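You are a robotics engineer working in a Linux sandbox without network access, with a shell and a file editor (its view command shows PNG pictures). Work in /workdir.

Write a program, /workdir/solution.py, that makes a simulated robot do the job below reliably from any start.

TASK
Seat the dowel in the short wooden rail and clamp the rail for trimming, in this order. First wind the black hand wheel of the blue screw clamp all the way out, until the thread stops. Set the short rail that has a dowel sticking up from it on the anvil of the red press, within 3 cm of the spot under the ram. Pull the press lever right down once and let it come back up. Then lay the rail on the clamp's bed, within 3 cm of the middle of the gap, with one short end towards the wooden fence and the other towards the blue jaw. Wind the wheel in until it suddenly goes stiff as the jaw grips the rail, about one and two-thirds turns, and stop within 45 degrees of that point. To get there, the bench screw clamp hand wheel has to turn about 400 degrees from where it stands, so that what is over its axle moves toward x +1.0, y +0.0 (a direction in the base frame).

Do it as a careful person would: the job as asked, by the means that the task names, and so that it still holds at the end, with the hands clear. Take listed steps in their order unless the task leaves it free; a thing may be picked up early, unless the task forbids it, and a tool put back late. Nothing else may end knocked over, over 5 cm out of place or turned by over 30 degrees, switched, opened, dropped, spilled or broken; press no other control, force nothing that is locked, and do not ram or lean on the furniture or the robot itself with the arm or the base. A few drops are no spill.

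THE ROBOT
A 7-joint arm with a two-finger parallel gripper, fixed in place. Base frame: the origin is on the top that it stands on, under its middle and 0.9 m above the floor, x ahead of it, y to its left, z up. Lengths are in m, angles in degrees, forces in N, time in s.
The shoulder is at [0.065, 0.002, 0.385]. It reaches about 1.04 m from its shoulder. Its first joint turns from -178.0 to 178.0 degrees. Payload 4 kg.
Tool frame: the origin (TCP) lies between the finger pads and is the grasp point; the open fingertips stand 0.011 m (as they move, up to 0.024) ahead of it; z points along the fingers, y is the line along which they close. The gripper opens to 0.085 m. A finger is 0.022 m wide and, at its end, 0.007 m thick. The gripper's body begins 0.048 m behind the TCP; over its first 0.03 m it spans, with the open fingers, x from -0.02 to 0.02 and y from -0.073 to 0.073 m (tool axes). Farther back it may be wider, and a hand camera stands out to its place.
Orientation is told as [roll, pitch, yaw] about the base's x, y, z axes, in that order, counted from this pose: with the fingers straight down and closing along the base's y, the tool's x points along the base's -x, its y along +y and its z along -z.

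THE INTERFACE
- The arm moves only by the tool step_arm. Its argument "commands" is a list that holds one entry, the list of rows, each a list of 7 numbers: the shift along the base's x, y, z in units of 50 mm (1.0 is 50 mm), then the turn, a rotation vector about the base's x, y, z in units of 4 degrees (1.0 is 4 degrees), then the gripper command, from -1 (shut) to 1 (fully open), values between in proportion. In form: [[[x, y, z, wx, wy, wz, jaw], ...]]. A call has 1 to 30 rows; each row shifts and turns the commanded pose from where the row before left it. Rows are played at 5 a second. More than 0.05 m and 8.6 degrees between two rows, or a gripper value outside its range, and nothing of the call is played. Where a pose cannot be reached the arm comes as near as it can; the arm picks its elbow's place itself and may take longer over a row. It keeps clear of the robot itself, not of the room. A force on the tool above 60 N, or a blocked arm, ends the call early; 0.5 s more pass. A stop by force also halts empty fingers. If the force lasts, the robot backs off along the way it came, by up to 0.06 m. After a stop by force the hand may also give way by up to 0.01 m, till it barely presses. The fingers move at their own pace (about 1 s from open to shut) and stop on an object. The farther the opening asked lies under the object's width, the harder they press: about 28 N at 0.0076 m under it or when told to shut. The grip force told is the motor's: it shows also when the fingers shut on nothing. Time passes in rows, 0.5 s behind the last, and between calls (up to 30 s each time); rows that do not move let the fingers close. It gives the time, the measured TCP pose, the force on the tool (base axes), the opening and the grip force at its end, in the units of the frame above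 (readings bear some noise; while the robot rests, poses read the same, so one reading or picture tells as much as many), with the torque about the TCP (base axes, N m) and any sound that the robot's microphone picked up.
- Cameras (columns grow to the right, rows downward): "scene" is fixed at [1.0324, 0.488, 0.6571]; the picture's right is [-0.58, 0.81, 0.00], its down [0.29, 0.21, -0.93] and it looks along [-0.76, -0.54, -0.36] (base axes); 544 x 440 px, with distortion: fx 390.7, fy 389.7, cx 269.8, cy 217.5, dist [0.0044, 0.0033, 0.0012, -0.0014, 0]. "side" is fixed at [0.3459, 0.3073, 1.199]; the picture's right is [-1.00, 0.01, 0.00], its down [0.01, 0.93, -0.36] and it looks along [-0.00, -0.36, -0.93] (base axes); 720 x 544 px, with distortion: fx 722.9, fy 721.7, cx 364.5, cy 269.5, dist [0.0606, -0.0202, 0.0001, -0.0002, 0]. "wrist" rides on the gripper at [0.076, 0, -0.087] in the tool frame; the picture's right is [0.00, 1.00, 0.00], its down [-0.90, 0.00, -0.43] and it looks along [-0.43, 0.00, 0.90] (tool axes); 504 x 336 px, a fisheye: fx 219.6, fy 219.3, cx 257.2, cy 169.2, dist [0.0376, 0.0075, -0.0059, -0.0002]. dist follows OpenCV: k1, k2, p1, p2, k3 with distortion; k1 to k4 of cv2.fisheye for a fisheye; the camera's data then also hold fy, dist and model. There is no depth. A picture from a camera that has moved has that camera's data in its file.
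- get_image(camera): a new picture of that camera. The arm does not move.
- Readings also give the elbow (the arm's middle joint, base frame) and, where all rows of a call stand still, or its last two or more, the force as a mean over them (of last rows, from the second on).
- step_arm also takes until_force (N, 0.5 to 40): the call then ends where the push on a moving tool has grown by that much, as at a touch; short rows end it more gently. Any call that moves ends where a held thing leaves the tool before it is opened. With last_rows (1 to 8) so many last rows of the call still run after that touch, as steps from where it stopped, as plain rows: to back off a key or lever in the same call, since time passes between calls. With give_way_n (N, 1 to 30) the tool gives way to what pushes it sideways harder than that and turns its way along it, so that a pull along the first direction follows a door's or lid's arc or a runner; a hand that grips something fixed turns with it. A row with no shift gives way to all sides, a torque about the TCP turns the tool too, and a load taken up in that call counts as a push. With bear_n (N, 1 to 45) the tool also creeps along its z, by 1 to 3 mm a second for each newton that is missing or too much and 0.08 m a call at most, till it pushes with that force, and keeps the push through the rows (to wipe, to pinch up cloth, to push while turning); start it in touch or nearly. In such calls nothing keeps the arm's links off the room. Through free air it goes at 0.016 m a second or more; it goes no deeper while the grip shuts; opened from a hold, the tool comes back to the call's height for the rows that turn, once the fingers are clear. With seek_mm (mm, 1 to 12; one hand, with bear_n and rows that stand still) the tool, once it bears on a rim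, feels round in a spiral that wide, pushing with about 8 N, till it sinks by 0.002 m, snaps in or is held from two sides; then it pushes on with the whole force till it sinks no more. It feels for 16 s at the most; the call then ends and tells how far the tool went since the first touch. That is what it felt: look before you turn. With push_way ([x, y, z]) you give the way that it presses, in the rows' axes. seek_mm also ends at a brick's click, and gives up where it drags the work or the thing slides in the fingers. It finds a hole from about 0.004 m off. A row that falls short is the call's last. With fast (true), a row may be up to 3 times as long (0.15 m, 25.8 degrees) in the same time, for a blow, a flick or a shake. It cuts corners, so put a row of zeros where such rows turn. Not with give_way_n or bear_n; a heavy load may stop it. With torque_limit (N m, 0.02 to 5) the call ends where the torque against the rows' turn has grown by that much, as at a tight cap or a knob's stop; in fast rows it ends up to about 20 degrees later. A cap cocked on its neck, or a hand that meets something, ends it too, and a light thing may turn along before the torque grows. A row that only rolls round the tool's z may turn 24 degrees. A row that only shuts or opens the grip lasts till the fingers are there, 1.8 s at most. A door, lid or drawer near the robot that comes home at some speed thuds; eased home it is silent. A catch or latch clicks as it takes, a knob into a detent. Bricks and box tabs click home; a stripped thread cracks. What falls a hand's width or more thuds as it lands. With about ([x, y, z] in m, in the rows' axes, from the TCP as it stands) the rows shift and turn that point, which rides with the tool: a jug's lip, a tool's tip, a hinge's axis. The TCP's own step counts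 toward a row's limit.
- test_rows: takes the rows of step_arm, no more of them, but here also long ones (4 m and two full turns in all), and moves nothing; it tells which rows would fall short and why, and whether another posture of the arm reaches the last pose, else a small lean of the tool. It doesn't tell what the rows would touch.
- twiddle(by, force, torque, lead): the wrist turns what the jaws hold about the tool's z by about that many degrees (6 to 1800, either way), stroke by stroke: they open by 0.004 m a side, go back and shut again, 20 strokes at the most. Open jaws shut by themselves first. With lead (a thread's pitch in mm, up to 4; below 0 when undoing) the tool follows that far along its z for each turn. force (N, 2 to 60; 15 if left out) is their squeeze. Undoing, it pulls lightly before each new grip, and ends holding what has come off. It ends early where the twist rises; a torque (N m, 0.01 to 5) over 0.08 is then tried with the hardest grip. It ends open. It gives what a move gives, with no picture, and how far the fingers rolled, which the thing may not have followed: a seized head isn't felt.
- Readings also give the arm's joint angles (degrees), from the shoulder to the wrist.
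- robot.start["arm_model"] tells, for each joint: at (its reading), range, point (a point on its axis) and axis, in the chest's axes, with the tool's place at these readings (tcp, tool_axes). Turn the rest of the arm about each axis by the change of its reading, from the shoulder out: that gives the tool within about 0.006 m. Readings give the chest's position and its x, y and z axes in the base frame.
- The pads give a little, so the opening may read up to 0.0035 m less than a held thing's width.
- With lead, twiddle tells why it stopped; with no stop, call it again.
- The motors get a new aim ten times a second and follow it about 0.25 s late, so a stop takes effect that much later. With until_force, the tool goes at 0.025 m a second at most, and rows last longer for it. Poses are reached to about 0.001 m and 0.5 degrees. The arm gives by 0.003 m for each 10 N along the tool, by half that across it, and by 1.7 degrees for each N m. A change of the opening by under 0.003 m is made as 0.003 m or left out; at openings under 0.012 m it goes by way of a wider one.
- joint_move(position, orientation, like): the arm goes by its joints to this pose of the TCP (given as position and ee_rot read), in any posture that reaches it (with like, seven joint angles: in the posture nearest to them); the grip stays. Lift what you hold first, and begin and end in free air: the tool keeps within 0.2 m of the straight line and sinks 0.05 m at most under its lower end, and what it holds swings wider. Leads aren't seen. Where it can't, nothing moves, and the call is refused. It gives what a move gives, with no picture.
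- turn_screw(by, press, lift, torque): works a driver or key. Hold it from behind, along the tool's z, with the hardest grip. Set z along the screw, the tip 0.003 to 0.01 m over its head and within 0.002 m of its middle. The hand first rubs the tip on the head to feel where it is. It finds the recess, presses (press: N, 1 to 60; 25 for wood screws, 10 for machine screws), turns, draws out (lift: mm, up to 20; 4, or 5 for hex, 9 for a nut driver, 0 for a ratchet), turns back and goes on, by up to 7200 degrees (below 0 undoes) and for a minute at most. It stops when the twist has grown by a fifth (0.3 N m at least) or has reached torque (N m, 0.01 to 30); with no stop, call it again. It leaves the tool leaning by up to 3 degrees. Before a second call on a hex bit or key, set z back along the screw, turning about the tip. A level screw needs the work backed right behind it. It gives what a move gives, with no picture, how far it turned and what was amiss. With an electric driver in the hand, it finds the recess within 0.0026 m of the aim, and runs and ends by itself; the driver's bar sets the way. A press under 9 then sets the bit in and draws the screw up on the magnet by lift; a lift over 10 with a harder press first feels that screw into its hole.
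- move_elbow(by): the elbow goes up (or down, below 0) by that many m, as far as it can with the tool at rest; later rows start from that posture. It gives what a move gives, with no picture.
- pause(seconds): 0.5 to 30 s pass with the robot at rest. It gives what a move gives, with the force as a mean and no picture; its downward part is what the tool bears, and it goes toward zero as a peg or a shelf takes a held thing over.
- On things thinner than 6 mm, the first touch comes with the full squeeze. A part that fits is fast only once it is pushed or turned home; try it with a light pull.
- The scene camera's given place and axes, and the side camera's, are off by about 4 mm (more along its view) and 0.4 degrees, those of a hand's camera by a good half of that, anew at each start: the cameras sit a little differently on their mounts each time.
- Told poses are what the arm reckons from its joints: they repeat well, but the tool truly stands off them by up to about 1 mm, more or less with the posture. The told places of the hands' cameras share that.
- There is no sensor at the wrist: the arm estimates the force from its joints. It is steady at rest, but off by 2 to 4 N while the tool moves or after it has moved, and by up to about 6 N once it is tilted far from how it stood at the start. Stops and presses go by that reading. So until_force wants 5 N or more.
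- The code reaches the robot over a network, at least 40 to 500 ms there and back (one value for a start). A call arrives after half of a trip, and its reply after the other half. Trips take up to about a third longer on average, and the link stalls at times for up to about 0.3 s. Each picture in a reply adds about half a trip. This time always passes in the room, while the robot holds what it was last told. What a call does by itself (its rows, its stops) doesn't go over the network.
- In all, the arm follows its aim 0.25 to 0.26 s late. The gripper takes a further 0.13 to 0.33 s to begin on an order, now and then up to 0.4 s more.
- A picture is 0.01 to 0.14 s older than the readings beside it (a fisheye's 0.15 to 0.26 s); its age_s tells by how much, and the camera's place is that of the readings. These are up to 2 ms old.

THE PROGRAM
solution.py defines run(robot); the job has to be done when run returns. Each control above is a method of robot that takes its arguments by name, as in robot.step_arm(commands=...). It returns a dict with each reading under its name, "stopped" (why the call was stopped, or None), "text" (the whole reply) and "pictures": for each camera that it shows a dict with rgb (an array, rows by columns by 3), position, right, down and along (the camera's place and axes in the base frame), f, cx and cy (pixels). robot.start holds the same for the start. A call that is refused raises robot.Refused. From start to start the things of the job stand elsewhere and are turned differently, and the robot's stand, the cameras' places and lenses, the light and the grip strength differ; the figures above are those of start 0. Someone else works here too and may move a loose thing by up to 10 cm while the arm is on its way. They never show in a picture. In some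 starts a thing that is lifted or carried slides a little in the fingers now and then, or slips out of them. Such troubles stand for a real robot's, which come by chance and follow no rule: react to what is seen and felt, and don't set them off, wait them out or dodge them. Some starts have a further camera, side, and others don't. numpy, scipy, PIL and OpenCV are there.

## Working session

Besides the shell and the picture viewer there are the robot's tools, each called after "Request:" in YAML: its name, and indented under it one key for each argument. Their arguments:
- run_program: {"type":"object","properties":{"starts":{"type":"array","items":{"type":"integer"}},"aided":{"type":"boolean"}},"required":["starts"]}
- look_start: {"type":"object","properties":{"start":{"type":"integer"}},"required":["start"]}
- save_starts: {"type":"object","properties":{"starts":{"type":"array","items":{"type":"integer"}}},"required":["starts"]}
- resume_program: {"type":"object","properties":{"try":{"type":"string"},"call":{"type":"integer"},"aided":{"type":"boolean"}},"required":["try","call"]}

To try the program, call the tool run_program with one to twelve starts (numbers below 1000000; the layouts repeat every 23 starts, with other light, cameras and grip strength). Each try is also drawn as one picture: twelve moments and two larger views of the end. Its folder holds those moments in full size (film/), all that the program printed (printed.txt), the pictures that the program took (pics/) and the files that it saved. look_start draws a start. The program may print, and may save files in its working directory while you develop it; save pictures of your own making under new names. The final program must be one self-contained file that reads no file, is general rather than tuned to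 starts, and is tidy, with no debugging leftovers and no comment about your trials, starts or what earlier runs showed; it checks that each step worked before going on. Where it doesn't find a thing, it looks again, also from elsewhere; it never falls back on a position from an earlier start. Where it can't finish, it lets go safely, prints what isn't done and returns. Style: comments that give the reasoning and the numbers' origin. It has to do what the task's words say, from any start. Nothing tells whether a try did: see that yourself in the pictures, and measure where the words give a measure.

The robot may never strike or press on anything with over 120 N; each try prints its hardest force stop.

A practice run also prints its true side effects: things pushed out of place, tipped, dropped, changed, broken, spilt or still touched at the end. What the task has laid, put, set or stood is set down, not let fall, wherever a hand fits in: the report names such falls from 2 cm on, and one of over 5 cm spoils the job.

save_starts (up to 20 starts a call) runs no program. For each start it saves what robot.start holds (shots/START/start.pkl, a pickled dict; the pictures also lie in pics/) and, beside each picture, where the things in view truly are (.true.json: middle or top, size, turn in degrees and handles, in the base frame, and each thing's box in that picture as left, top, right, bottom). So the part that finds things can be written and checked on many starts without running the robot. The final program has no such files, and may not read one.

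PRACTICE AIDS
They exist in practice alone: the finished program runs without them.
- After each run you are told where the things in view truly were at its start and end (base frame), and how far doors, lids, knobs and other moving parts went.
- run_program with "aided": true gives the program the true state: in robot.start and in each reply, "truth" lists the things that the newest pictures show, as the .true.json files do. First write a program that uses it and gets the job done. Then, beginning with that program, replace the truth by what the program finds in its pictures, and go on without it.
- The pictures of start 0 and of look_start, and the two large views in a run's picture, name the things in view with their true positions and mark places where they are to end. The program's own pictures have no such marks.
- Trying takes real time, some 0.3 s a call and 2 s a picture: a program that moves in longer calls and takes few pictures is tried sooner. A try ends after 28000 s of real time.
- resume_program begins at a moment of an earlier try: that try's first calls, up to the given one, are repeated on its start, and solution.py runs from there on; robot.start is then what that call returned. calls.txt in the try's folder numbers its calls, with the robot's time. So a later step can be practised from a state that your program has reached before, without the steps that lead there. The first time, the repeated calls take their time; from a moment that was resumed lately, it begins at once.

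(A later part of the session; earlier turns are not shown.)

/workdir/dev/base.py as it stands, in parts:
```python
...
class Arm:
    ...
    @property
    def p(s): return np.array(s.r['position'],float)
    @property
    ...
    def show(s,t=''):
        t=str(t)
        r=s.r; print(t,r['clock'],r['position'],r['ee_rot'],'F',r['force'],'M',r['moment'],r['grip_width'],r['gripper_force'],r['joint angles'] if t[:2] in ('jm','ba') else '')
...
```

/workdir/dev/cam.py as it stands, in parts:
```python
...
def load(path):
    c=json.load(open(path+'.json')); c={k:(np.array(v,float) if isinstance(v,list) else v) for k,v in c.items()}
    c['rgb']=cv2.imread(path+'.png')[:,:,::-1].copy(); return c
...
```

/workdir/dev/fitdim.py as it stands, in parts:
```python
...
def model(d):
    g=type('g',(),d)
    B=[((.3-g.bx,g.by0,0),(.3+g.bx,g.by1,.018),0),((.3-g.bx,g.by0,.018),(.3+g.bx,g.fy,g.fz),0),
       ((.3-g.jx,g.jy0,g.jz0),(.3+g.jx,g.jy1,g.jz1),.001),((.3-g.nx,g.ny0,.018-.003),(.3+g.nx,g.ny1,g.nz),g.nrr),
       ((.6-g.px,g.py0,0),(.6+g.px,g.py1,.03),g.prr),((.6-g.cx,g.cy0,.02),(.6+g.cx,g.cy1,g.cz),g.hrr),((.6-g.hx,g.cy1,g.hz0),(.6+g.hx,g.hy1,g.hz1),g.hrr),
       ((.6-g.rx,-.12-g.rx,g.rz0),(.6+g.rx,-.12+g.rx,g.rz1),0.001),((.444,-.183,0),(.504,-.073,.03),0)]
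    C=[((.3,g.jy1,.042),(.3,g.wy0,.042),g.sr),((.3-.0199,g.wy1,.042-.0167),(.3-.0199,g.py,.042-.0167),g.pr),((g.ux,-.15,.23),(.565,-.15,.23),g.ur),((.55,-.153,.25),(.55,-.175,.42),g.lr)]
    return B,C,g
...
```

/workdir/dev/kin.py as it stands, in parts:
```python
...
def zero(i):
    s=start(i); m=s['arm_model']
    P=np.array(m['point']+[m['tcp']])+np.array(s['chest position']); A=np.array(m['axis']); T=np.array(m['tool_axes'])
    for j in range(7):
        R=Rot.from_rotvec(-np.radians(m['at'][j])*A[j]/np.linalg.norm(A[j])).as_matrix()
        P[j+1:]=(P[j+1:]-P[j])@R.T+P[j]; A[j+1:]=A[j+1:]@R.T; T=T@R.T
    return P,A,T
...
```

View /workdir/dev/z.png

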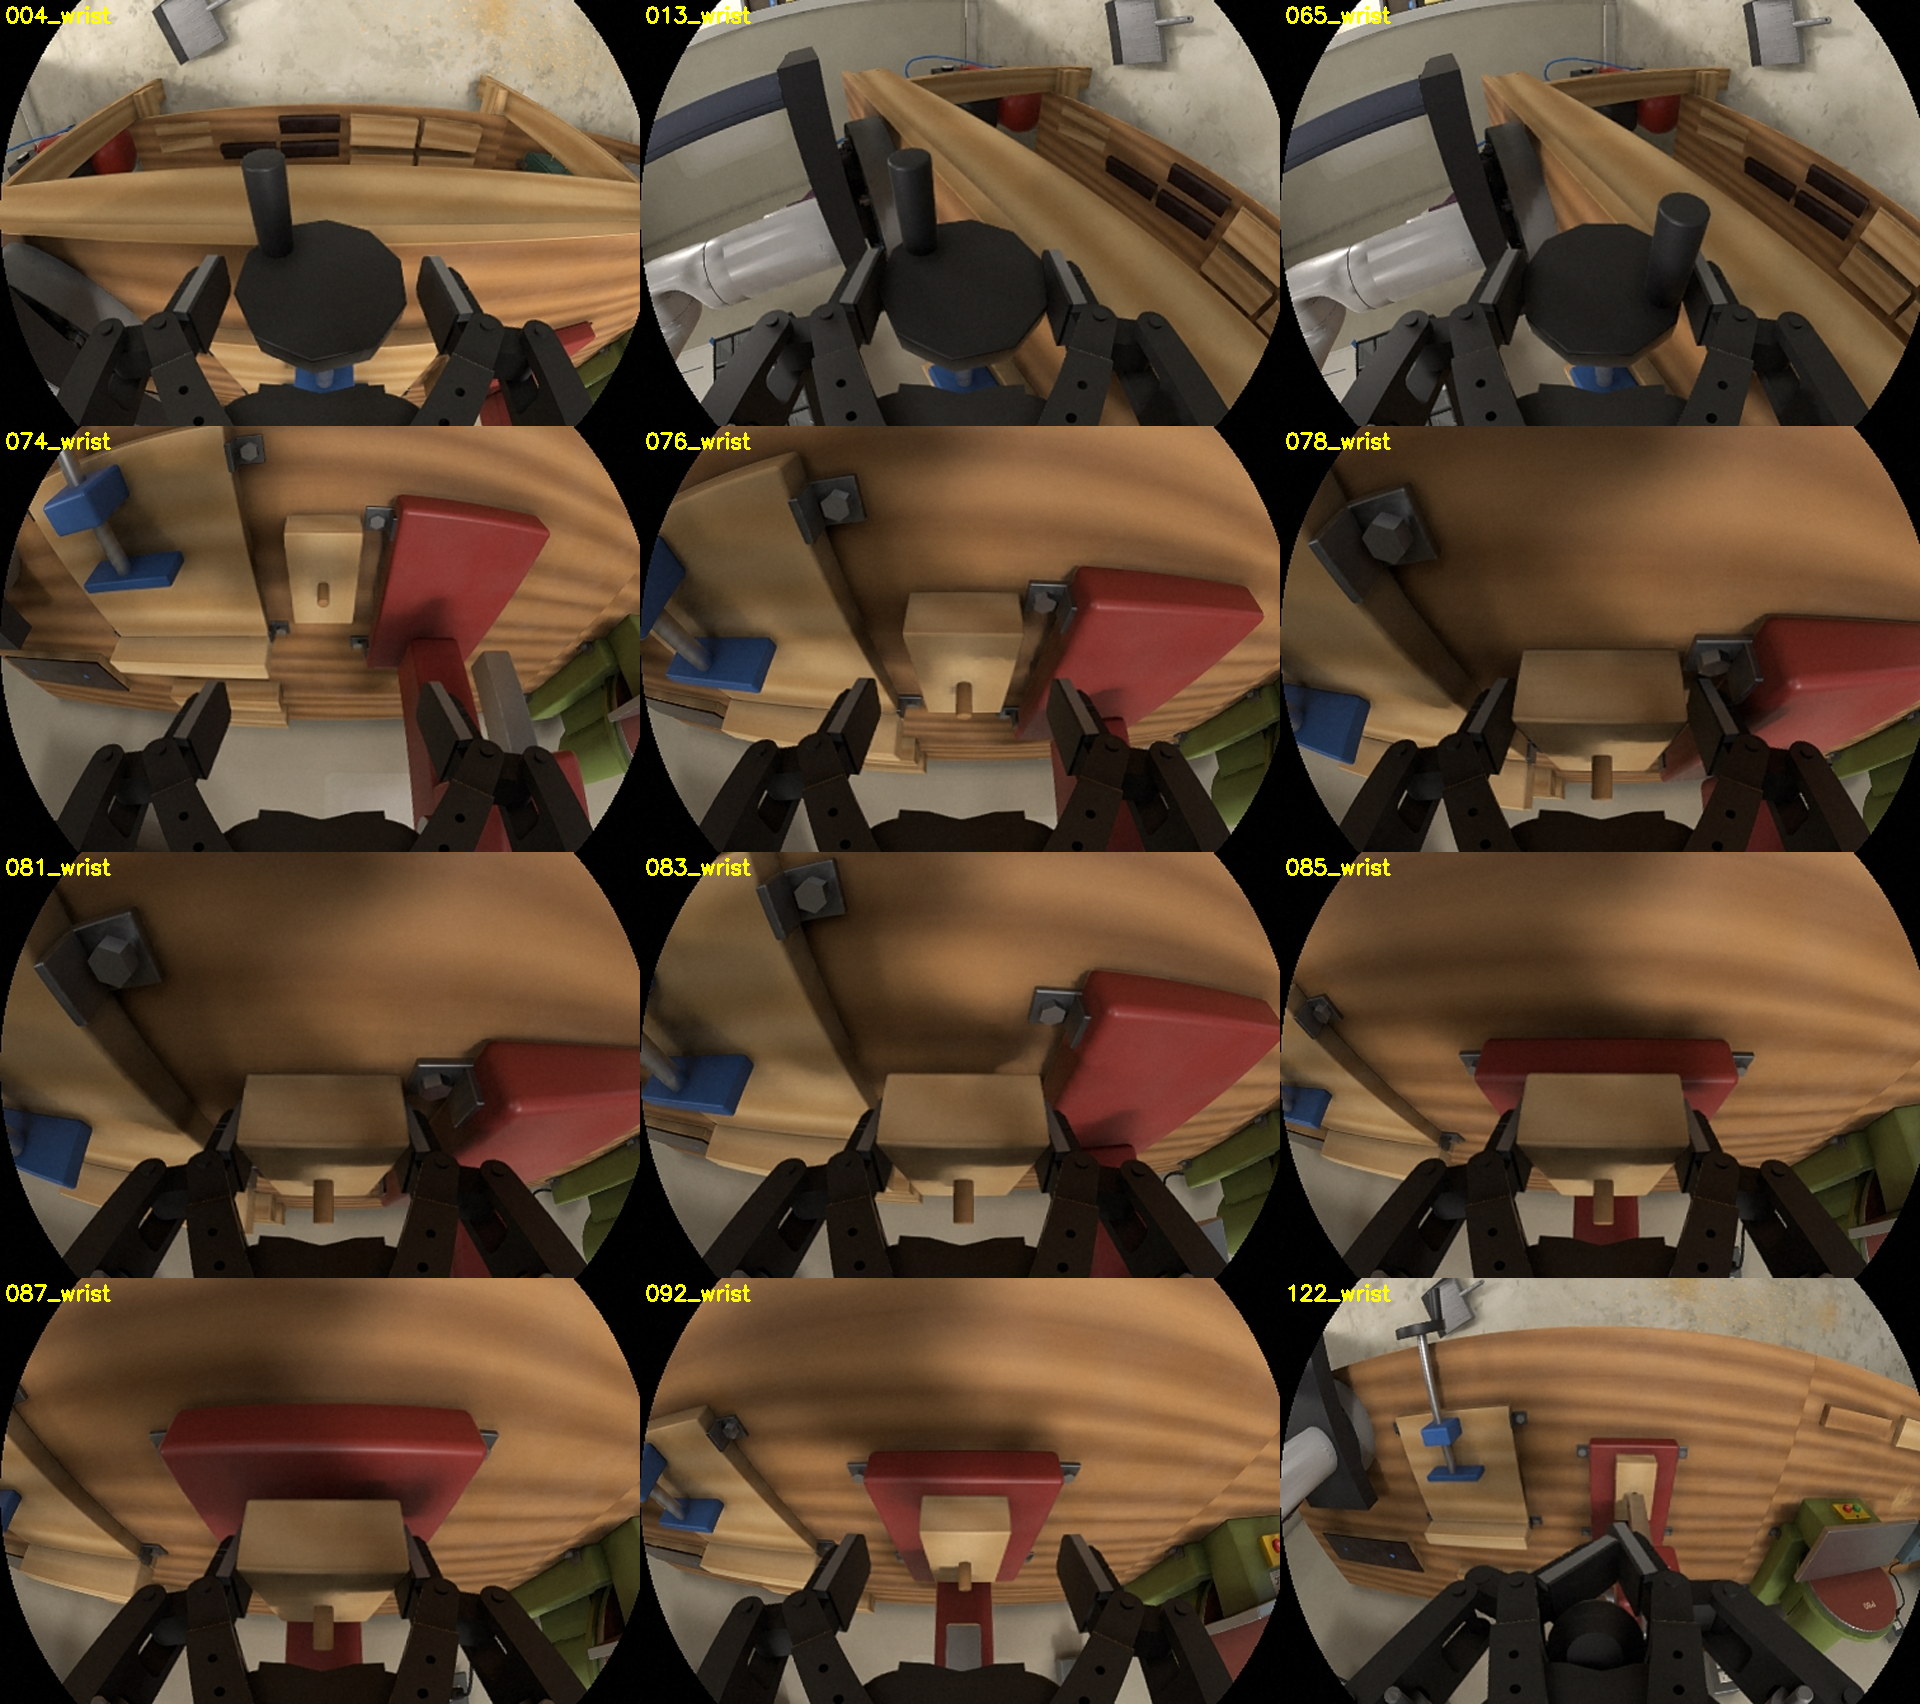

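```bash
mkdir -p /workdir/dev/src; cd /workdir/dev/src
cat > a_geo.py <<'E'
"""Seat the dowel in the short rail with the press, then clamp the rail for trimming.

The wrist camera finds the clamp, the press and the rail by fitting block models of them to the
edges in its pictures. The same models tell which grips and paths are clear. Lengths are in m,
angles in degrees, forces in N. A pose is a 4 x 4 matrix in the base frame unless said otherwise.
"""
from collections import namedtuple
from itertools import product

import cv2
import numpy as np
from numpy.linalg import inv, norm
from scipy.spatial.transform import Rotation


class Unfinished(Exception):
    """A step of the job cannot be done."""


# ---------------------------------------------------------------------------------------- poses

def shift(x=0.0, y=0.0, z=0.0):
    pose = np.eye(4)
    pose[:3, 3] = x, y, z
    return pose


def spin(vector):
    """The turn by a rotation vector."""
    pose = np.eye(4)
    pose[:3, :3] = cv2.Rodrigues(np.radians(np.asarray(vector, float)))[0]
    return pose


def turn(axis, angle):
    return spin(angle * np.eye(3)["xyz".index(axis)])


def flat(x, y, yaw, z=0.0):
    return shift(x, y, z) @ turn("z", yaw)


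def apply(pose, points):
    return np.asarray(points) @ pose[:3, :3].T + pose[:3, 3]


def heading(pose):
    return np.degrees(np.arctan2(pose[1, 0], pose[0, 0]))


def wrap(angle, period=360.0):
    return (angle + period / 2) % period - period / 2


def difference(start, end):
    """The shift and the rotation vector, in base axes, that lead from one pose to another."""
    rotation = Rotation.from_matrix(end[:3, :3] @ start[:3, :3].T)
    return end[:3, 3] - start[:3, 3], rotation.as_rotvec(degrees=True)


def apart(start, end):
    """The distance and the angle between two poses."""
    return tuple(norm(part) for part in difference(start, end))


def steps(poses, length, angle):
    """Poses along the straight lines through the given ones, no farther apart than asked."""
    path = []
    for start, end in zip(poses, poses[1:]):
        move, rotation = difference(start, end)
        count = max(1, int(np.ceil(max(norm(move) / length, norm(rotation) / angle) - 1e-6)))
        for share in np.arange(1, count + 1) / count:
            pose = spin(share * rotation) @ start
            pose[:3, 3] = start[:3, 3] + share * move
            path.append(pose)
    return path


def hand(x, y, z, lean=0.0):
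    """The tool at a point of some frame: fingers down and closing along x, camera on the +y side,
    and the wrist leaning over towards +y."""
    fingers_down = np.array([[0.0, 1, 0, 0], [1, 0, 0, 0], [0, 0, -1, 0], [0, 0, 0, 1]])
    return shift(x, y, z) @ turn("x", -lean) @ fingers_down


# --------------------------------------------------------------------------------------- models
# Sizes were measured by triangulation in wrist pictures and are good to about 1 mm.

# A block with rounded edges. Its colour names the contrast by which its edges are looked for.
Part = namedtuple("Part", "pose half bevel colour")

RAIL_WIDTH, RAIL_LENGTH, RAIL_HEIGHT = 0.06, 0.11, 0.03
DOWEL_RADIUS, DOWEL_STARTED, DOWEL_SEATED = 0.005, 0.022, 0.006  # heights over the rail
BED_TOP, ANVIL_TOP = 0.018, 0.03
AXLE_HEIGHT = 0.042
OPEN_GAP = 0.1233           # from the fence to the jaw with the wheel right out
LEAD = 0.008 / 360          # the jaw's travel for each degree of the wheel
JAW_TO_WHEEL = 0.2436       # from the jaw's face to the middle of the wheel's rim
WHEEL_WIDTH = 0.071         # across the flats of its ten-sided rim
LEVER_LENGTH = 0.233        # from the pivot to the middle of the knob
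LEVER_REST = 8.3            # it leans back by this much at rest


def block(frame, xs, ys, zs, colour=None, bevel=0.0):
    """A block between these limits; a single number is a half width about zero."""
    low, high = np.array([s if np.ndim(s) else (-s, s) for s in (xs, ys, zs)]).T
    return Part(frame @ shift(*(low + high) / 2), (high - low) / 2, bevel, colour)


def bolt_tabs(frame, side, ys):
    """The steel angles that hold a fixture down: a foot with a bolt, and an upright."""
    return [block(frame @ shift(sign * (side + out), y), half, 0.011, (0, top))
            for sign, y in product((-1, 1), ys)
            for out, half, top in ((0.011, 0.011, 0.01), (0.002, 0.002, 0.022))]


def gap_at(wheel):
    return OPEN_GAP - LEAD * wheel


def wheel_frame(clamp, wheel):
    """The middle of the hand wheel, wound in by so many degrees from its outer stop."""
    return clamp @ shift(0, gap_at(wheel) + JAW_TO_WHEEL, AXLE_HEIGHT)


def clamp_parts(clamp, wheel):
    """The clamp's frame lies on the bench under the fence's face, with y along the screw."""
    jaw, hub = clamp @ shift(y=gap_at(wheel)), wheel_frame(clamp, wheel)
    return [block(jaw, 0.05, (0, 0.012), (0.02, 0.056), "blue", 0.002),
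            block(clamp, 0.025, (0.19, 0.22), (0.01, 0.066), "blue", 0.003),         # nut
            block(clamp, 0.11, (-0.03, 0.23), (0, BED_TOP), "wood"),
            block(clamp, 0.11, (-0.03, 0), (BED_TOP, 0.06), "wood"),                 # fence
            block(hub, 0.007, (0.012 - JAW_TO_WHEEL, 0), 0.007, "steel", 0.007),     # screw
            block(hub, 0.037, 0.008, 0.037),                                         # rim
            block(hub, 0.034, (0, 0.052), 0.034),                                    # peg's sweep
            *bolt_tabs(clamp, 0.11, (-0.005, 0.205))]


def lever_frame(press, angle):
    """The lever's pivot, with z along the lever when it is pulled down by this angle."""
    return press @ shift(-0.05, -0.03, 0.23) @ turn("x", LEVER_REST - angle)


def press_parts(press):
    """The press's frame lies on the bench under the ram, with y towards its open front."""
    lever = lever_frame(press, 0)
    return [block(press, 0.07, (-0.16, 0.07), (0, ANVIL_TOP), "red", 0.005),
            block(press, 0.03, (-0.16, -0.085), (0.02, 0.27), "red", 0.006),         # column
            block(press, 0.035, (-0.085, 0.025), (0.19, 0.27), "red", 0.006),        # head
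            block(press, 0.0125, 0.0125, (0.11, 0.33)),                              # ram
            block(lever, 0.015, 0.016, 0.016),                                       # hub
            block(lever, 0.0075, 0.0075, (0, LEVER_LENGTH), None, 0.0075),
            block(lever @ shift(z=LEVER_LENGTH), 0.016, 0.016, 0.018),               # knob
            *bolt_tabs(press, 0.07, (-0.135, 0.045))]


def rail_parts(rail, dowel):
    """The rail's frame lies in the middle of its underside, with y along its length."""
    return [block(rail, RAIL_WIDTH / 2, RAIL_LENGTH / 2, (0, RAIL_HEIGHT), "wood"),
            block(rail @ shift(z=RAIL_HEIGHT), DOWEL_RADIUS, DOWEL_RADIUS, (0, dowel))]


def finger_parts(opening):
    """The gripper's front in the tool frame, after the sizes given for it. The fingers swing on
    links of 0.057 m, which takes their tips from 0.011 m ahead to 0.024 m as they shut."""
    face = opening / 2
    tip = np.sqrt(0.057 ** 2 - (face - 0.005) ** 2) - 0.032
    parts = [block(np.eye(4), 0.02, 0.073, (-0.078, -0.048))]
    for side in (np.eye(4), turn("z", 180)):
        parts += [block(side, 0.011, (face, face + 0.008), (tip - 0.036, tip)),
                  block(side, 0.016, (face - 0.004, face + 0.024), (-0.05, tip - 0.036))]
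    return parts


# Behind the fingers: the gripper's housing, the camera, and the module over the camera.
HAND_BODY = [block(np.eye(4), (-0.056, 0.04), 0.04, (-0.14, -0.078)),
             block(np.eye(4), (0.04, 0.105), 0.022, (-0.13, -0.075)),
             block(np.eye(4), (-0.045, 0.085), 0.046, (-0.19, -0.14))]

# What the arm stands on: its plate, its own column and the mast beside it.
STAND = [block(np.eye(4), (-0.1, 0.12), (-0.127, 0.22), (0, 0.095)),
         block(shift(0.06), 0.05, 0.05, (0, 0.3), None, 0.05),
         block(shift(-0.062, 0.177), 0.03, 0.03, (0, 1.2), None, 0.03)]


def skin(parts, spacing):
    """Points all over the surfaces of these parts."""
    points = []
    for part in parts:
        ticks = [np.linspace(-h, h, 1 + int(np.ceil(2 * h / spacing))) for h in part.half]
        grid = np.stack(np.meshgrid(*ticks), -1).reshape(-1, 3)
        points.append(apply(part.pose, grid[np.isclose(abs(grid), part.half).any(1)]))
    return np.vstack(points)


def distances(points, parts):
    """How far each point is from the nearest of these parts; below zero inside one."""
    nearest = np.full(len(points), np.inf)
    for part in parts:
        beyond = abs(apply(inv(part.pose), points)) - part.half + part.bevel
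        signed = norm(np.maximum(beyond, 0), axis=1) + np.minimum(beyond.max(1), 0)
        nearest = np.minimum(nearest, signed - part.bevel)
    return nearest


def hidden(points, eye, parts):
    """Which points have one of these parts between them and the eye."""
    result = np.zeros(len(points), bool)
    for part in parts:
        into = inv(part.pose)
        start = apply(into, points)
        ray = apply(into, eye) - start + 1e-12
        limits = np.stack([(-part.half - start) / ray, (part.half - start) / ray])
        enter, leave = limits.min(0).max(1), limits.max(0).min(1)
        result |= (enter < leave) & (leave > 0.01) & (enter < 1)
    return result


E
cat > b_vis.py <<'E'
# --------------------------------------------------------------------------------------- vision

# Mixes of red, green and blue that are higher on a part than on what lies around it. Pale wood
# is both brighter and less orange than the bench. The mixes are linear, so that a blurred edge
# is steepest where it truly lies.
CONTRAST = {"blue": (-0.6, 0.0, 0.6), "steel": (-0.6, 0.0, 0.6), "red": (0.7, -1.4, 0.7),
            "wood": (-1.0, 2.0, 0.0)}
CLEAR_EDGE = 0.08   # a step over 2 px, as a share of the brightness; the grain makes about 0.02


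class View:
    """A wrist picture, with the camera's pose and the part of it that the hand leaves free."""

    def __init__(self, picture, tool, opening, mount):
        self.rgb = cv2.GaussianBlur(picture["rgb"].astype(np.float32), (0, 0), 0.7)
        self.told = np.eye(4)
        self.told[:3] = np.transpose([picture[k] for k in ("right", "down", "along", "position")])
        self.pose = self.told @ mount
        self.focal = np.array([picture["f"], picture["fy"]])
        self.centre = np.array([picture["cx"], picture["cy"]])
        self.distortion = np.r_[picture["dist"][3::-1], 1.0]
        rows, columns = self.rgb.shape[:2]
        free = np.zeros((rows, columns), np.uint8)
        cv2.circle(free, (columns // 2, rows // 2), columns // 2 - 4, 1, -1)  # the lens's circle
        for part in finger_parts(opening):
            outline = self.pixels(apply(tool, skin([part], 0.02)))
            cv2.fillConvexPoly(free, cv2.convexHull(outline.round().astype(np.int32)), 0)
        self.free = cv2.erode(free, np.ones((7, 7)), borderValue=0).astype(np.float32)

    @property
    def eye(self):
        return self.pose[:3, 3]

    def pixels(self, points, pose=None):
        """Where points show, by OpenCV's fisheye model."""
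        local = apply(inv(self.pose if pose is None else pose), points)
        across = norm(local[..., :2], axis=-1, keepdims=True) + 1e-12
        angle = np.arctan2(across, local[..., 2:])
        bent = angle * np.polyval(self.distortion, np.minimum(angle, 1.4) ** 2)
        return local[..., :2] / across * bent * self.focal + self.centre

    def read(self, pixels):
        """The colours at a two-dimensional array of pixels, and whether each is free."""
        pixels = pixels.astype(np.float32)
        return (cv2.remap(self.rgb, pixels, None, cv2.INTER_LINEAR),
                cv2.remap(self.free, pixels, None, cv2.INTER_NEAREST) > 0)


def outline(part, eye):
    """Points every 6 mm on a part's outline as seen from the eye, in the part's frame, each with
    the edge's direction and the way out. A wooden top is lit better than its sides, so all of
    its edges show."""
    eye = apply(inv(part.pose), eye)
    rows = []
    for axis, signs in product(range(3), product((-1, 1), repeat=2)):
        along, side = np.eye(3)[axis], np.insert(signs, axis, 0)
        corner = side * (part.half - part.bevel)
        out = np.cross(along, eye - corner)
        out *= np.sign(out @ side) / norm(out)
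        if (out * side).min() < 0:
            if part.colour != "wood" or side[2] < 1:
                continue
            out = side * (1.0, 1.0, 0.0)
        length = part.half[axis] - part.bevel - 0.003
        for place in np.linspace(-length, length, max(0, int(length / 0.003))):
            rows.append((corner + part.bevel * out + place * along, along, out))
    return np.reshape(rows, (-1, 3, 3)).transpose(1, 0, 2)


# Edges found for a part: its points, where they show, the edges' normals there, how far off they
# are in px, and a weight from 0 to 1 for how clear each is.
Match = namedtuple("Match", "points pixels normals offsets weights")


def match(view, part, others, reach):
    """Look up to `reach` px to both sides of a part's outline for the edge that belongs to it."""
    local, along, out = outline(part, view.eye)
    points = apply(part.pose, local)
    pixels = view.pixels(points)
    tangents = view.pixels(apply(part.pose, local + 1e-4 * along)) - pixels
    tangents /= norm(tangents, axis=1, keepdims=True)
    normals = tangents[:, ::-1] * (1, -1)
    outward = view.pixels(apply(part.pose, local + 1e-4 * out)) - pixels
    normals *= np.sign((normals * outward).sum(1, keepdims=True))
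    ticks = np.arange(-reach - 1.5, reach + 1.6, 0.5)
    lines = pixels[:, None] + ticks[:, None] * normals[:, None]
    colours, free = zip(*(view.read(lines + k * tangents[:, None]) for k in (-1.5, 0, 1.5)))
    colours = np.mean(colours, 0)
    level = colours @ CONTRAST[part.colour]
    fall = (level[:, :-4] - level[:, 4:]) / (colours.mean((1, 2))[:, None] + 10)
    before, here, after = fall[:, :-2], fall[:, 1:-1], fall[:, 2:]
    ticks = ticks[3:-3]
    peaks = np.where((here > before) & (here >= after), here, 0).clip(0)
    best = np.arange(len(points)), (peaks * np.exp(-0.5 * (ticks / reach) ** 2)).argmax(1)
    curve = np.minimum((before - 2 * here + after)[best], -1e-9)
    offsets = ticks[best[1]] + (0.25 * (before - after)[best] / curve).clip(-0.5, 0.5)
    weights = np.minimum(peaks[best] / CLEAR_EDGE, 1) ** 2
    seen = free[1][:, len(ticks) // 2 + 3] & ~hidden(points, view.eye, others)
    weights *= free[1][best[0], best[1] + 3]
    found = Match(local, pixels + offsets[:, None] * normals, normals, offsets, weights)
    return Match(*(column[seen] for column in found))


def matches(views, parts, others, reach):
    return [(view, index, match(view, part, parts[:index] + parts[index + 1:] + others, reach))
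            for view in views for index, part in enumerate(parts) if part.colour]


def support(views, parts, others):
    """The share of the visible outline that lies on a clear edge, and how many points that is."""
    found = [m for _, _, m in matches(views, parts, others, 3)]
    hits = np.concatenate([m.weights * (abs(m.offsets) < 1.5) for m in found])
    return hits.sum() / max(len(hits), 1), len(hits)


def mount_error(values):
    return shift(*values[:3]) @ spin(values[3:])


def fit(views, build, guess, spread, others, reaches, calibrate=False):
    """Vary the values from which `build` makes parts until their outlines lie on the edges.

    `spread` says how far each value may be expected to lie from the guess. With `calibrate`, the
    last six values are the error of the camera's mount. Each round looks less far for edges, and
    points that miss by much count less and less, so that grain and shadows do not pull.
    """
    guess, spread = np.array(guess, float), np.array(spread, float)
    values = guess.copy()
    for reach in reaches:
        found = matches(views, build(values), others, reach)
        weights = np.concatenate([m.weights for _, _, m in found])

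        def misses(trial):
            parts, result = build(trial), []
            for view, index, m in found:
                pose = view.told @ mount_error(trial[-6:]) if calibrate else None
                shown = view.pixels(apply(parts[index].pose, m.points), pose)
                result.append(((shown - m.pixels) * m.normals).sum(1))
            return np.concatenate(result)

        miss = misses(values)
        slopes = np.transpose([misses(values + d) - miss for d in np.diag(0.01 * spread)]) / 0.01
        change = np.zeros(len(values))
        for scale in np.geomspace(reach, reach / 4, 6):
            weighted = slopes.T * weights / (1 + ((miss + slopes @ change) / scale) ** 2)
            change = -np.linalg.solve(weighted @ slopes + np.eye(len(values)),
                                      weighted @ miss + (values - guess) / spread)
        values += change * spread
        if calibrate:
            for view in views:
                view.pose = view.told @ mount_error(values[-6:])
    return values


def plan_grid(centre, half, cell, z=0.0):
    """A square grid of points at one height, with x along its rows and y down its columns."""
    ticks = np.arange(-round(half / cell), round(half / cell) + 1) * cell
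    x, y = np.meshgrid(centre[0] + ticks, centre[1] + ticks)
    return np.dstack([x, y, np.full_like(x, z)])


def mean_over(image, region):
    """The image's mean over a weighted region, for each place of the region's middle."""
    kernel = (region / max(region.sum(), 1e-9)).astype(np.float32)
    return cv2.filter2D(image.astype(np.float32), -1, kernel, borderType=cv2.BORDER_CONSTANT)


def search_fixture(views, build, colour, heights):
    """The rough x, y and yaw of a fixture anywhere in reach, from where its paint shows.

    A point can be inside a painted part only if it has that colour in every picture that shows
    it. At each height, the fixture's section is slid and turned over the map of such points.
    """
    cell, maps = 0.006, []
    for z in heights:
        grid = plan_grid((0.2, 0), 0.9, cell, z)
        painted, seen = np.ones(grid.shape[:2]), np.zeros(grid.shape[:2], bool)
        for view in views:
            colours, free = view.read(view.pixels(grid))
            share = colours @ CONTRAST[colour] / (colours.mean(2) + 10)  # paint has 0.3 and more
            painted = np.minimum(painted, np.where(free, ((share - 0.1) / 0.15).clip(0, 1), 1))
            seen |= free
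        maps.append(painted * seen)
    best = (-np.inf, None)
    for yaw in range(-180, 180, 5):
        parts = [part for part in build(flat(0, 0, yaw)) if part.colour == colour]
        score = 0
        for z, painted in zip(heights, maps):
            patch = plan_grid((0, 0), 0.25, cell, z)
            outside = distances(patch.reshape(-1, 3), parts).reshape(patch.shape[:2])
            score = score + (mean_over(painted, outside < 0.002)
                             - mean_over(painted, (outside > 0.006) & (outside < 0.03)))
        if score.max() > best[0]:
            best = score.max(), [*grid.reshape(-1, 3)[score.argmax(), :2], yaw]
    return best[0] / len(heights), best[1]


def search_rail(view, centre, half, floor, count):
    """The places in a square where a rectangle of the rail's size is paler than its surroundings
    on all four sides. A side that faces the camera may show its lower edge better than its upper
    one, so both are tried."""
    cell, planes = 0.0025, []
    for z in (floor + RAIL_HEIGHT, floor):
        grid = plan_grid(centre, half + 0.07, cell, z)
        colours, free = view.read(view.pixels(grid))
        planes.append((np.log(np.maximum(colours @ CONTRAST["wood"], 0) + 30), free))
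    patch = plan_grid((0, 0), 0.07, cell)
    yaws, scores = np.arange(0, 180, 6), []
    for yaw in yaws:
        x, y = np.moveaxis(apply(turn("z", -yaw), patch)[..., :2], -1, 0)
        sides = []
        for sign, (out, along) in product((-1, 1), ((0, 1), (1, 0))):
            size = RAIL_WIDTH / 2, RAIL_LENGTH / 2
            beyond = sign * (x, y)[out] - size[out]
            inner, outer = (np.exp(-((beyond - d) / 0.003) ** 2)
                            * (abs((x, y)[along]) < size[along] - 0.004) for d in (-0.004, 0.004))
            step = [(mean_over(pale, inner) - mean_over(pale, outer)) * mean_over(free, outer) ** 2
                    for pale, free in planes]
            sides.append(np.tanh(np.maximum(*step) / 0.15))
        scores.append(np.mean(sides, 0) + 0.5 * np.min(sides, 0))
    score, which = np.max(scores, 0), np.argmax(scores, 0)
    score[(abs(grid[..., :2] - centre[:2]) > half).any(2)] = -np.inf
    peaks = np.argwhere((score == cv2.dilate(score, np.ones((7, 7)))) & (score > 0.4))
    peaks = sorted(map(tuple, peaks), key=lambda at: -score[at])[:count]
    return [flat(*grid[at][:2], yaws[which[at]], floor) for at in peaks]


E
cd ..; cat > lib.py <<'E'
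import json, glob, cv2, numpy as np
exec(''.join(open(f).read() for f in sorted(glob.glob('/workdir/dev/src/*.py'))))
np.set_printoptions(precision=4,suppress=True,linewidth=180)
TOOLCAM=np.eye(4); TOOLCAM[:3]=np.transpose([[0,1,0],[-.9029,0,-.4299],[-.4299,0,.9029],[.076,0,-.087]])
def loadview(path,opening=0.085,mount=np.eye(4)):
    c=json.load(open(path+'.json')); c={k:(np.array(v,float) if isinstance(v,list) else v) for k,v in c.items()}
    c['rgb']=cv2.imread(path+'.png')[:,:,::-1].copy()
    T=np.eye(4); T[:3]=np.transpose([c[k] for k in ("right","down","along","position")])
    v=View(c,T@inv(TOOLCAM),opening,mount); v.raw=c['rgb']; v.tool=T@inv(TOOLCAM); v.name=path; return v
def draw(v,parts=(),others=(),k=2,mask=True,reach=3):
    im=cv2.resize(v.raw[:,:,::-1],None,fx=k,fy=k,interpolation=cv2.INTER_CUBIC).copy()
    if mask:
        cs,_=cv2.findContours(cv2.resize(v.free,None,fx=k,fy=k,interpolation=cv2.INTER_NEAREST).astype(np.uint8),cv2.RETR_LIST,cv2.CHAIN_APPROX_NONE); cv2.drawContours(im,cs,-1,(255,255,0),1)
    parts=list(parts)
    for _,i,m in matches([v],parts,list(others),reach):
        for u,w,o in zip(v.pixels(apply(parts[i].pose,m.points)),m.weights,m.offsets):
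            cv2.circle(im,tuple(np.round((u+.5)*k-.5).astype(int).tolist()),1,(0,255,0) if w>.5 and abs(o)<1.5 else (255,0,255),-1)
    cv2.putText(im,'/'.join(v.name.split('/')[-3::2]),(5,18),0,0.55,(0,255,255),1)
    return im
def sheet(ims,cols,out='/workdir/dev/z.png'):
    ims=list(ims)
    while len(ims)%cols: ims.append(np.zeros_like(ims[0]))
    cv2.imwrite(out,np.vstack([np.hstack(ims[r:r+cols]) for r in range(0,len(ims),cols)]))
E
cat > t1.py <<'E'
from lib import *
import time
V=[loadview(f'../runs/005_start0/pics/{n:03d}_wrist') for n in (0,4,7,15,30,34)]
t=time.time(); sc,c=search_fixture(V[:2],lambda f:clamp_parts(f,400),'blue',[0.05]); print(sc,c,time.time()-t)
sp,p=search_fixture(V[:2],press_parts,'red',[0.025,0.12,0.23]); print(sp,p,time.time()-t)
build=lambda v:clamp_parts(flat(*v[:3]),v[3])+press_parts(flat(*v[4:7]))
x=fit(V[:2],build,[*c,400,*p],[.02,.02,5,300,.02,.02,5],[],(8,6,4,3,2)); print(x,time.time()-t)
x=fit(V,build,[*x,0,0,0,0,0,0],[.02,.02,5,300,.02,.02,5,.003,.003,.003,.3,.3,.3],[],(6,4,3,2,2),True); print(x,time.time()-t)
P=build(x)
for v in V: print(support([v],P[:15],P[15:]),support([v],P[15:],P[:15]))
for v in V:
    t=time.time(); C=search_rail(v,np.array([.55,-.05]),.3,0,4)
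    for r in C:
        y=fit([v],lambda q:rail_parts(flat(*q),.022),[r[0,3],r[1,3],heading(r)],[.01,.01,5],P,(5,3,2))
        print('  ',r[:2,3],heading(r),y,support([v],rail_parts(flat(*y),.022),P))
    print(time.time()-t)
sheet([draw(v,P+rail_parts(flat(.474,-.128,0),.022)) for v in V],2)
E
python3 t1.py
```

```text
0.5128678 [np.float64(0.278), np.float64(-0.222), -5] 0.5839419364929199
0.43532923 [np.float64(0.5960000000000001), np.float64(-0.126), -5] 2.378338575363159
[  0.2943  -0.2229  -0.3658 407.2041   0.5989  -0.1248  -0.4179] 2.596977949142456
[  0.2983  -0.2208   0.0416 422.5592   0.5997  -0.1217   0.211    0.0021   0.0019   0.0007   0.1359   0.2181  -0.1851] 3.3134357929229736
(np.float64(0.9334242956090169), 356) (np.float64(0.7522289075908051), 158)
(np.float64(0.9647786226209016), 389) (np.float64(0.78125), 128)
(np.float64(0.8146093456942552), 338) (np.float64(0.704225352112676), 71)
(np.float64(0.7235911047719106), 317) (np.float64(0.48717948717948717), 39)
(np.float64(0.7549829414014544), 391) (np.float64(0.9172990769499632), 216)
(np.float64(0.7761216843694758), 398) (np.float64(0.7274919886757042), 146)
   [ 0.4725 -0.1275] 0.0 [ 0.473  -0.1289  0.3215] (np.float64(0.7227032976241912), 86)
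   [ 0.67 -0.19] 12.0 [ 0.6856 -0.1775  9.9894] (np.float64(0.557959899047399), 20)
   [ 0.69   -0.1875] 6.000000000000001 [ 0.6862 -0.1775  5.8601] (np.float64(0.6356665642298139), 23)
   [ 0.495 -0.11 ] 132.0 [  0.4879  -0.12   128.4374] (np.float64(0.28879427721025464), 86)
4.323365688323975
   [ 0.4725 -0.1275] 0.0 [ 0.4734 -0.1278  1.412 ] (np.float64(0.872093023255814), 86)
   [ 0.8325 -0.3125] 72.0 [ 0.835  -0.3116 72.0255] (np.float64(0.46636962238694596), 29)
   [ 0.4875 -0.15  ] 156.0 [  0.486   -0.1369 159.7662] (np.float64(0.3390661046165379), 81)
   [ 0.25   -0.0125] 96.00000000000001 [ 0.2483 -0.0186 91.9746] (np.float64(0.7129675622553139), 59)
4.254749774932861
   [ 0.475  -0.1275] 0.0 [ 0.4732 -0.1286  0.3523] (np.float64(0.9789861480772585), 69)
   [ 0.4775 -0.1475] 0.0 [ 0.4735 -0.144   0.5062] (np.float64(0.7157813794422189), 69)
   [ 0.255 -0.025] 84.0 [ 0.2517 -0.0231 82.9829] (np.float64(0.3304616472641615), 51)
   [ 0.4875 -0.095 ] 150.0 [  0.4899  -0.0954 158.8804] (np.float64(0.27098205118126634), 82)
4.284422159194946
   [ 0.475  -0.1275] 0.0 [ 0.4726 -0.1292  0.2558] (np.float64(0.996476854186517), 69)
   [ 0.4825 -0.1025] 114.00000000000001 [  0.4839  -0.1055 112.2415] (np.float64(0.2015759696270777), 77)
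   [ 0.3675 -0.04  ] 12.0 [ 0.3659 -0.0393 16.4701] (np.float64(0.21175329380079394), 63)
   [ 0.48   -0.1975] 18.0 [ 0.4839 -0.2001 15.3434] (np.float64(0.2978294420153116), 86)
4.191978454589844
   [ 0.47   -0.1275] 0.0 [ 0.4731 -0.1293 -0.2038] (np.float64(0.761243692151441), 86)
   [ 0.46 -0.13] 0.0 [ 0.4629 -0.1292  0.1984] (np.float64(0.484846948363752), 86)
   [ 0.48   -0.1825] 138.0 [  0.4781  -0.1808 142.5817] (np.float64(0.34179681515607335), 81)
   [ 0.475  -0.1525] 36.0 [ 0.4771 -0.1515 34.2612] (np.float64(0.3321884251941737), 80)
4.2494957447052
   [ 0.475  -0.1275] 0.0 [ 0.4735 -0.1281  0.0432] (np.float64(0.9407826063442436), 69)
   [ 0.4725 -0.15  ] 0.0 [ 0.4735 -0.1514  0.144 ] (np.float64(0.7895083724143681), 69)
   [ 0.485 -0.1  ] 150.0 [  0.4873  -0.1013 153.5909] (np.float64(0.17512476627846452), 80)
   [ 0.4825 -0.1775] 138.0 [  0.4843  -0.1762 135.5962] (np.float64(0.2678381642932242), 79)
4.160963535308838
```

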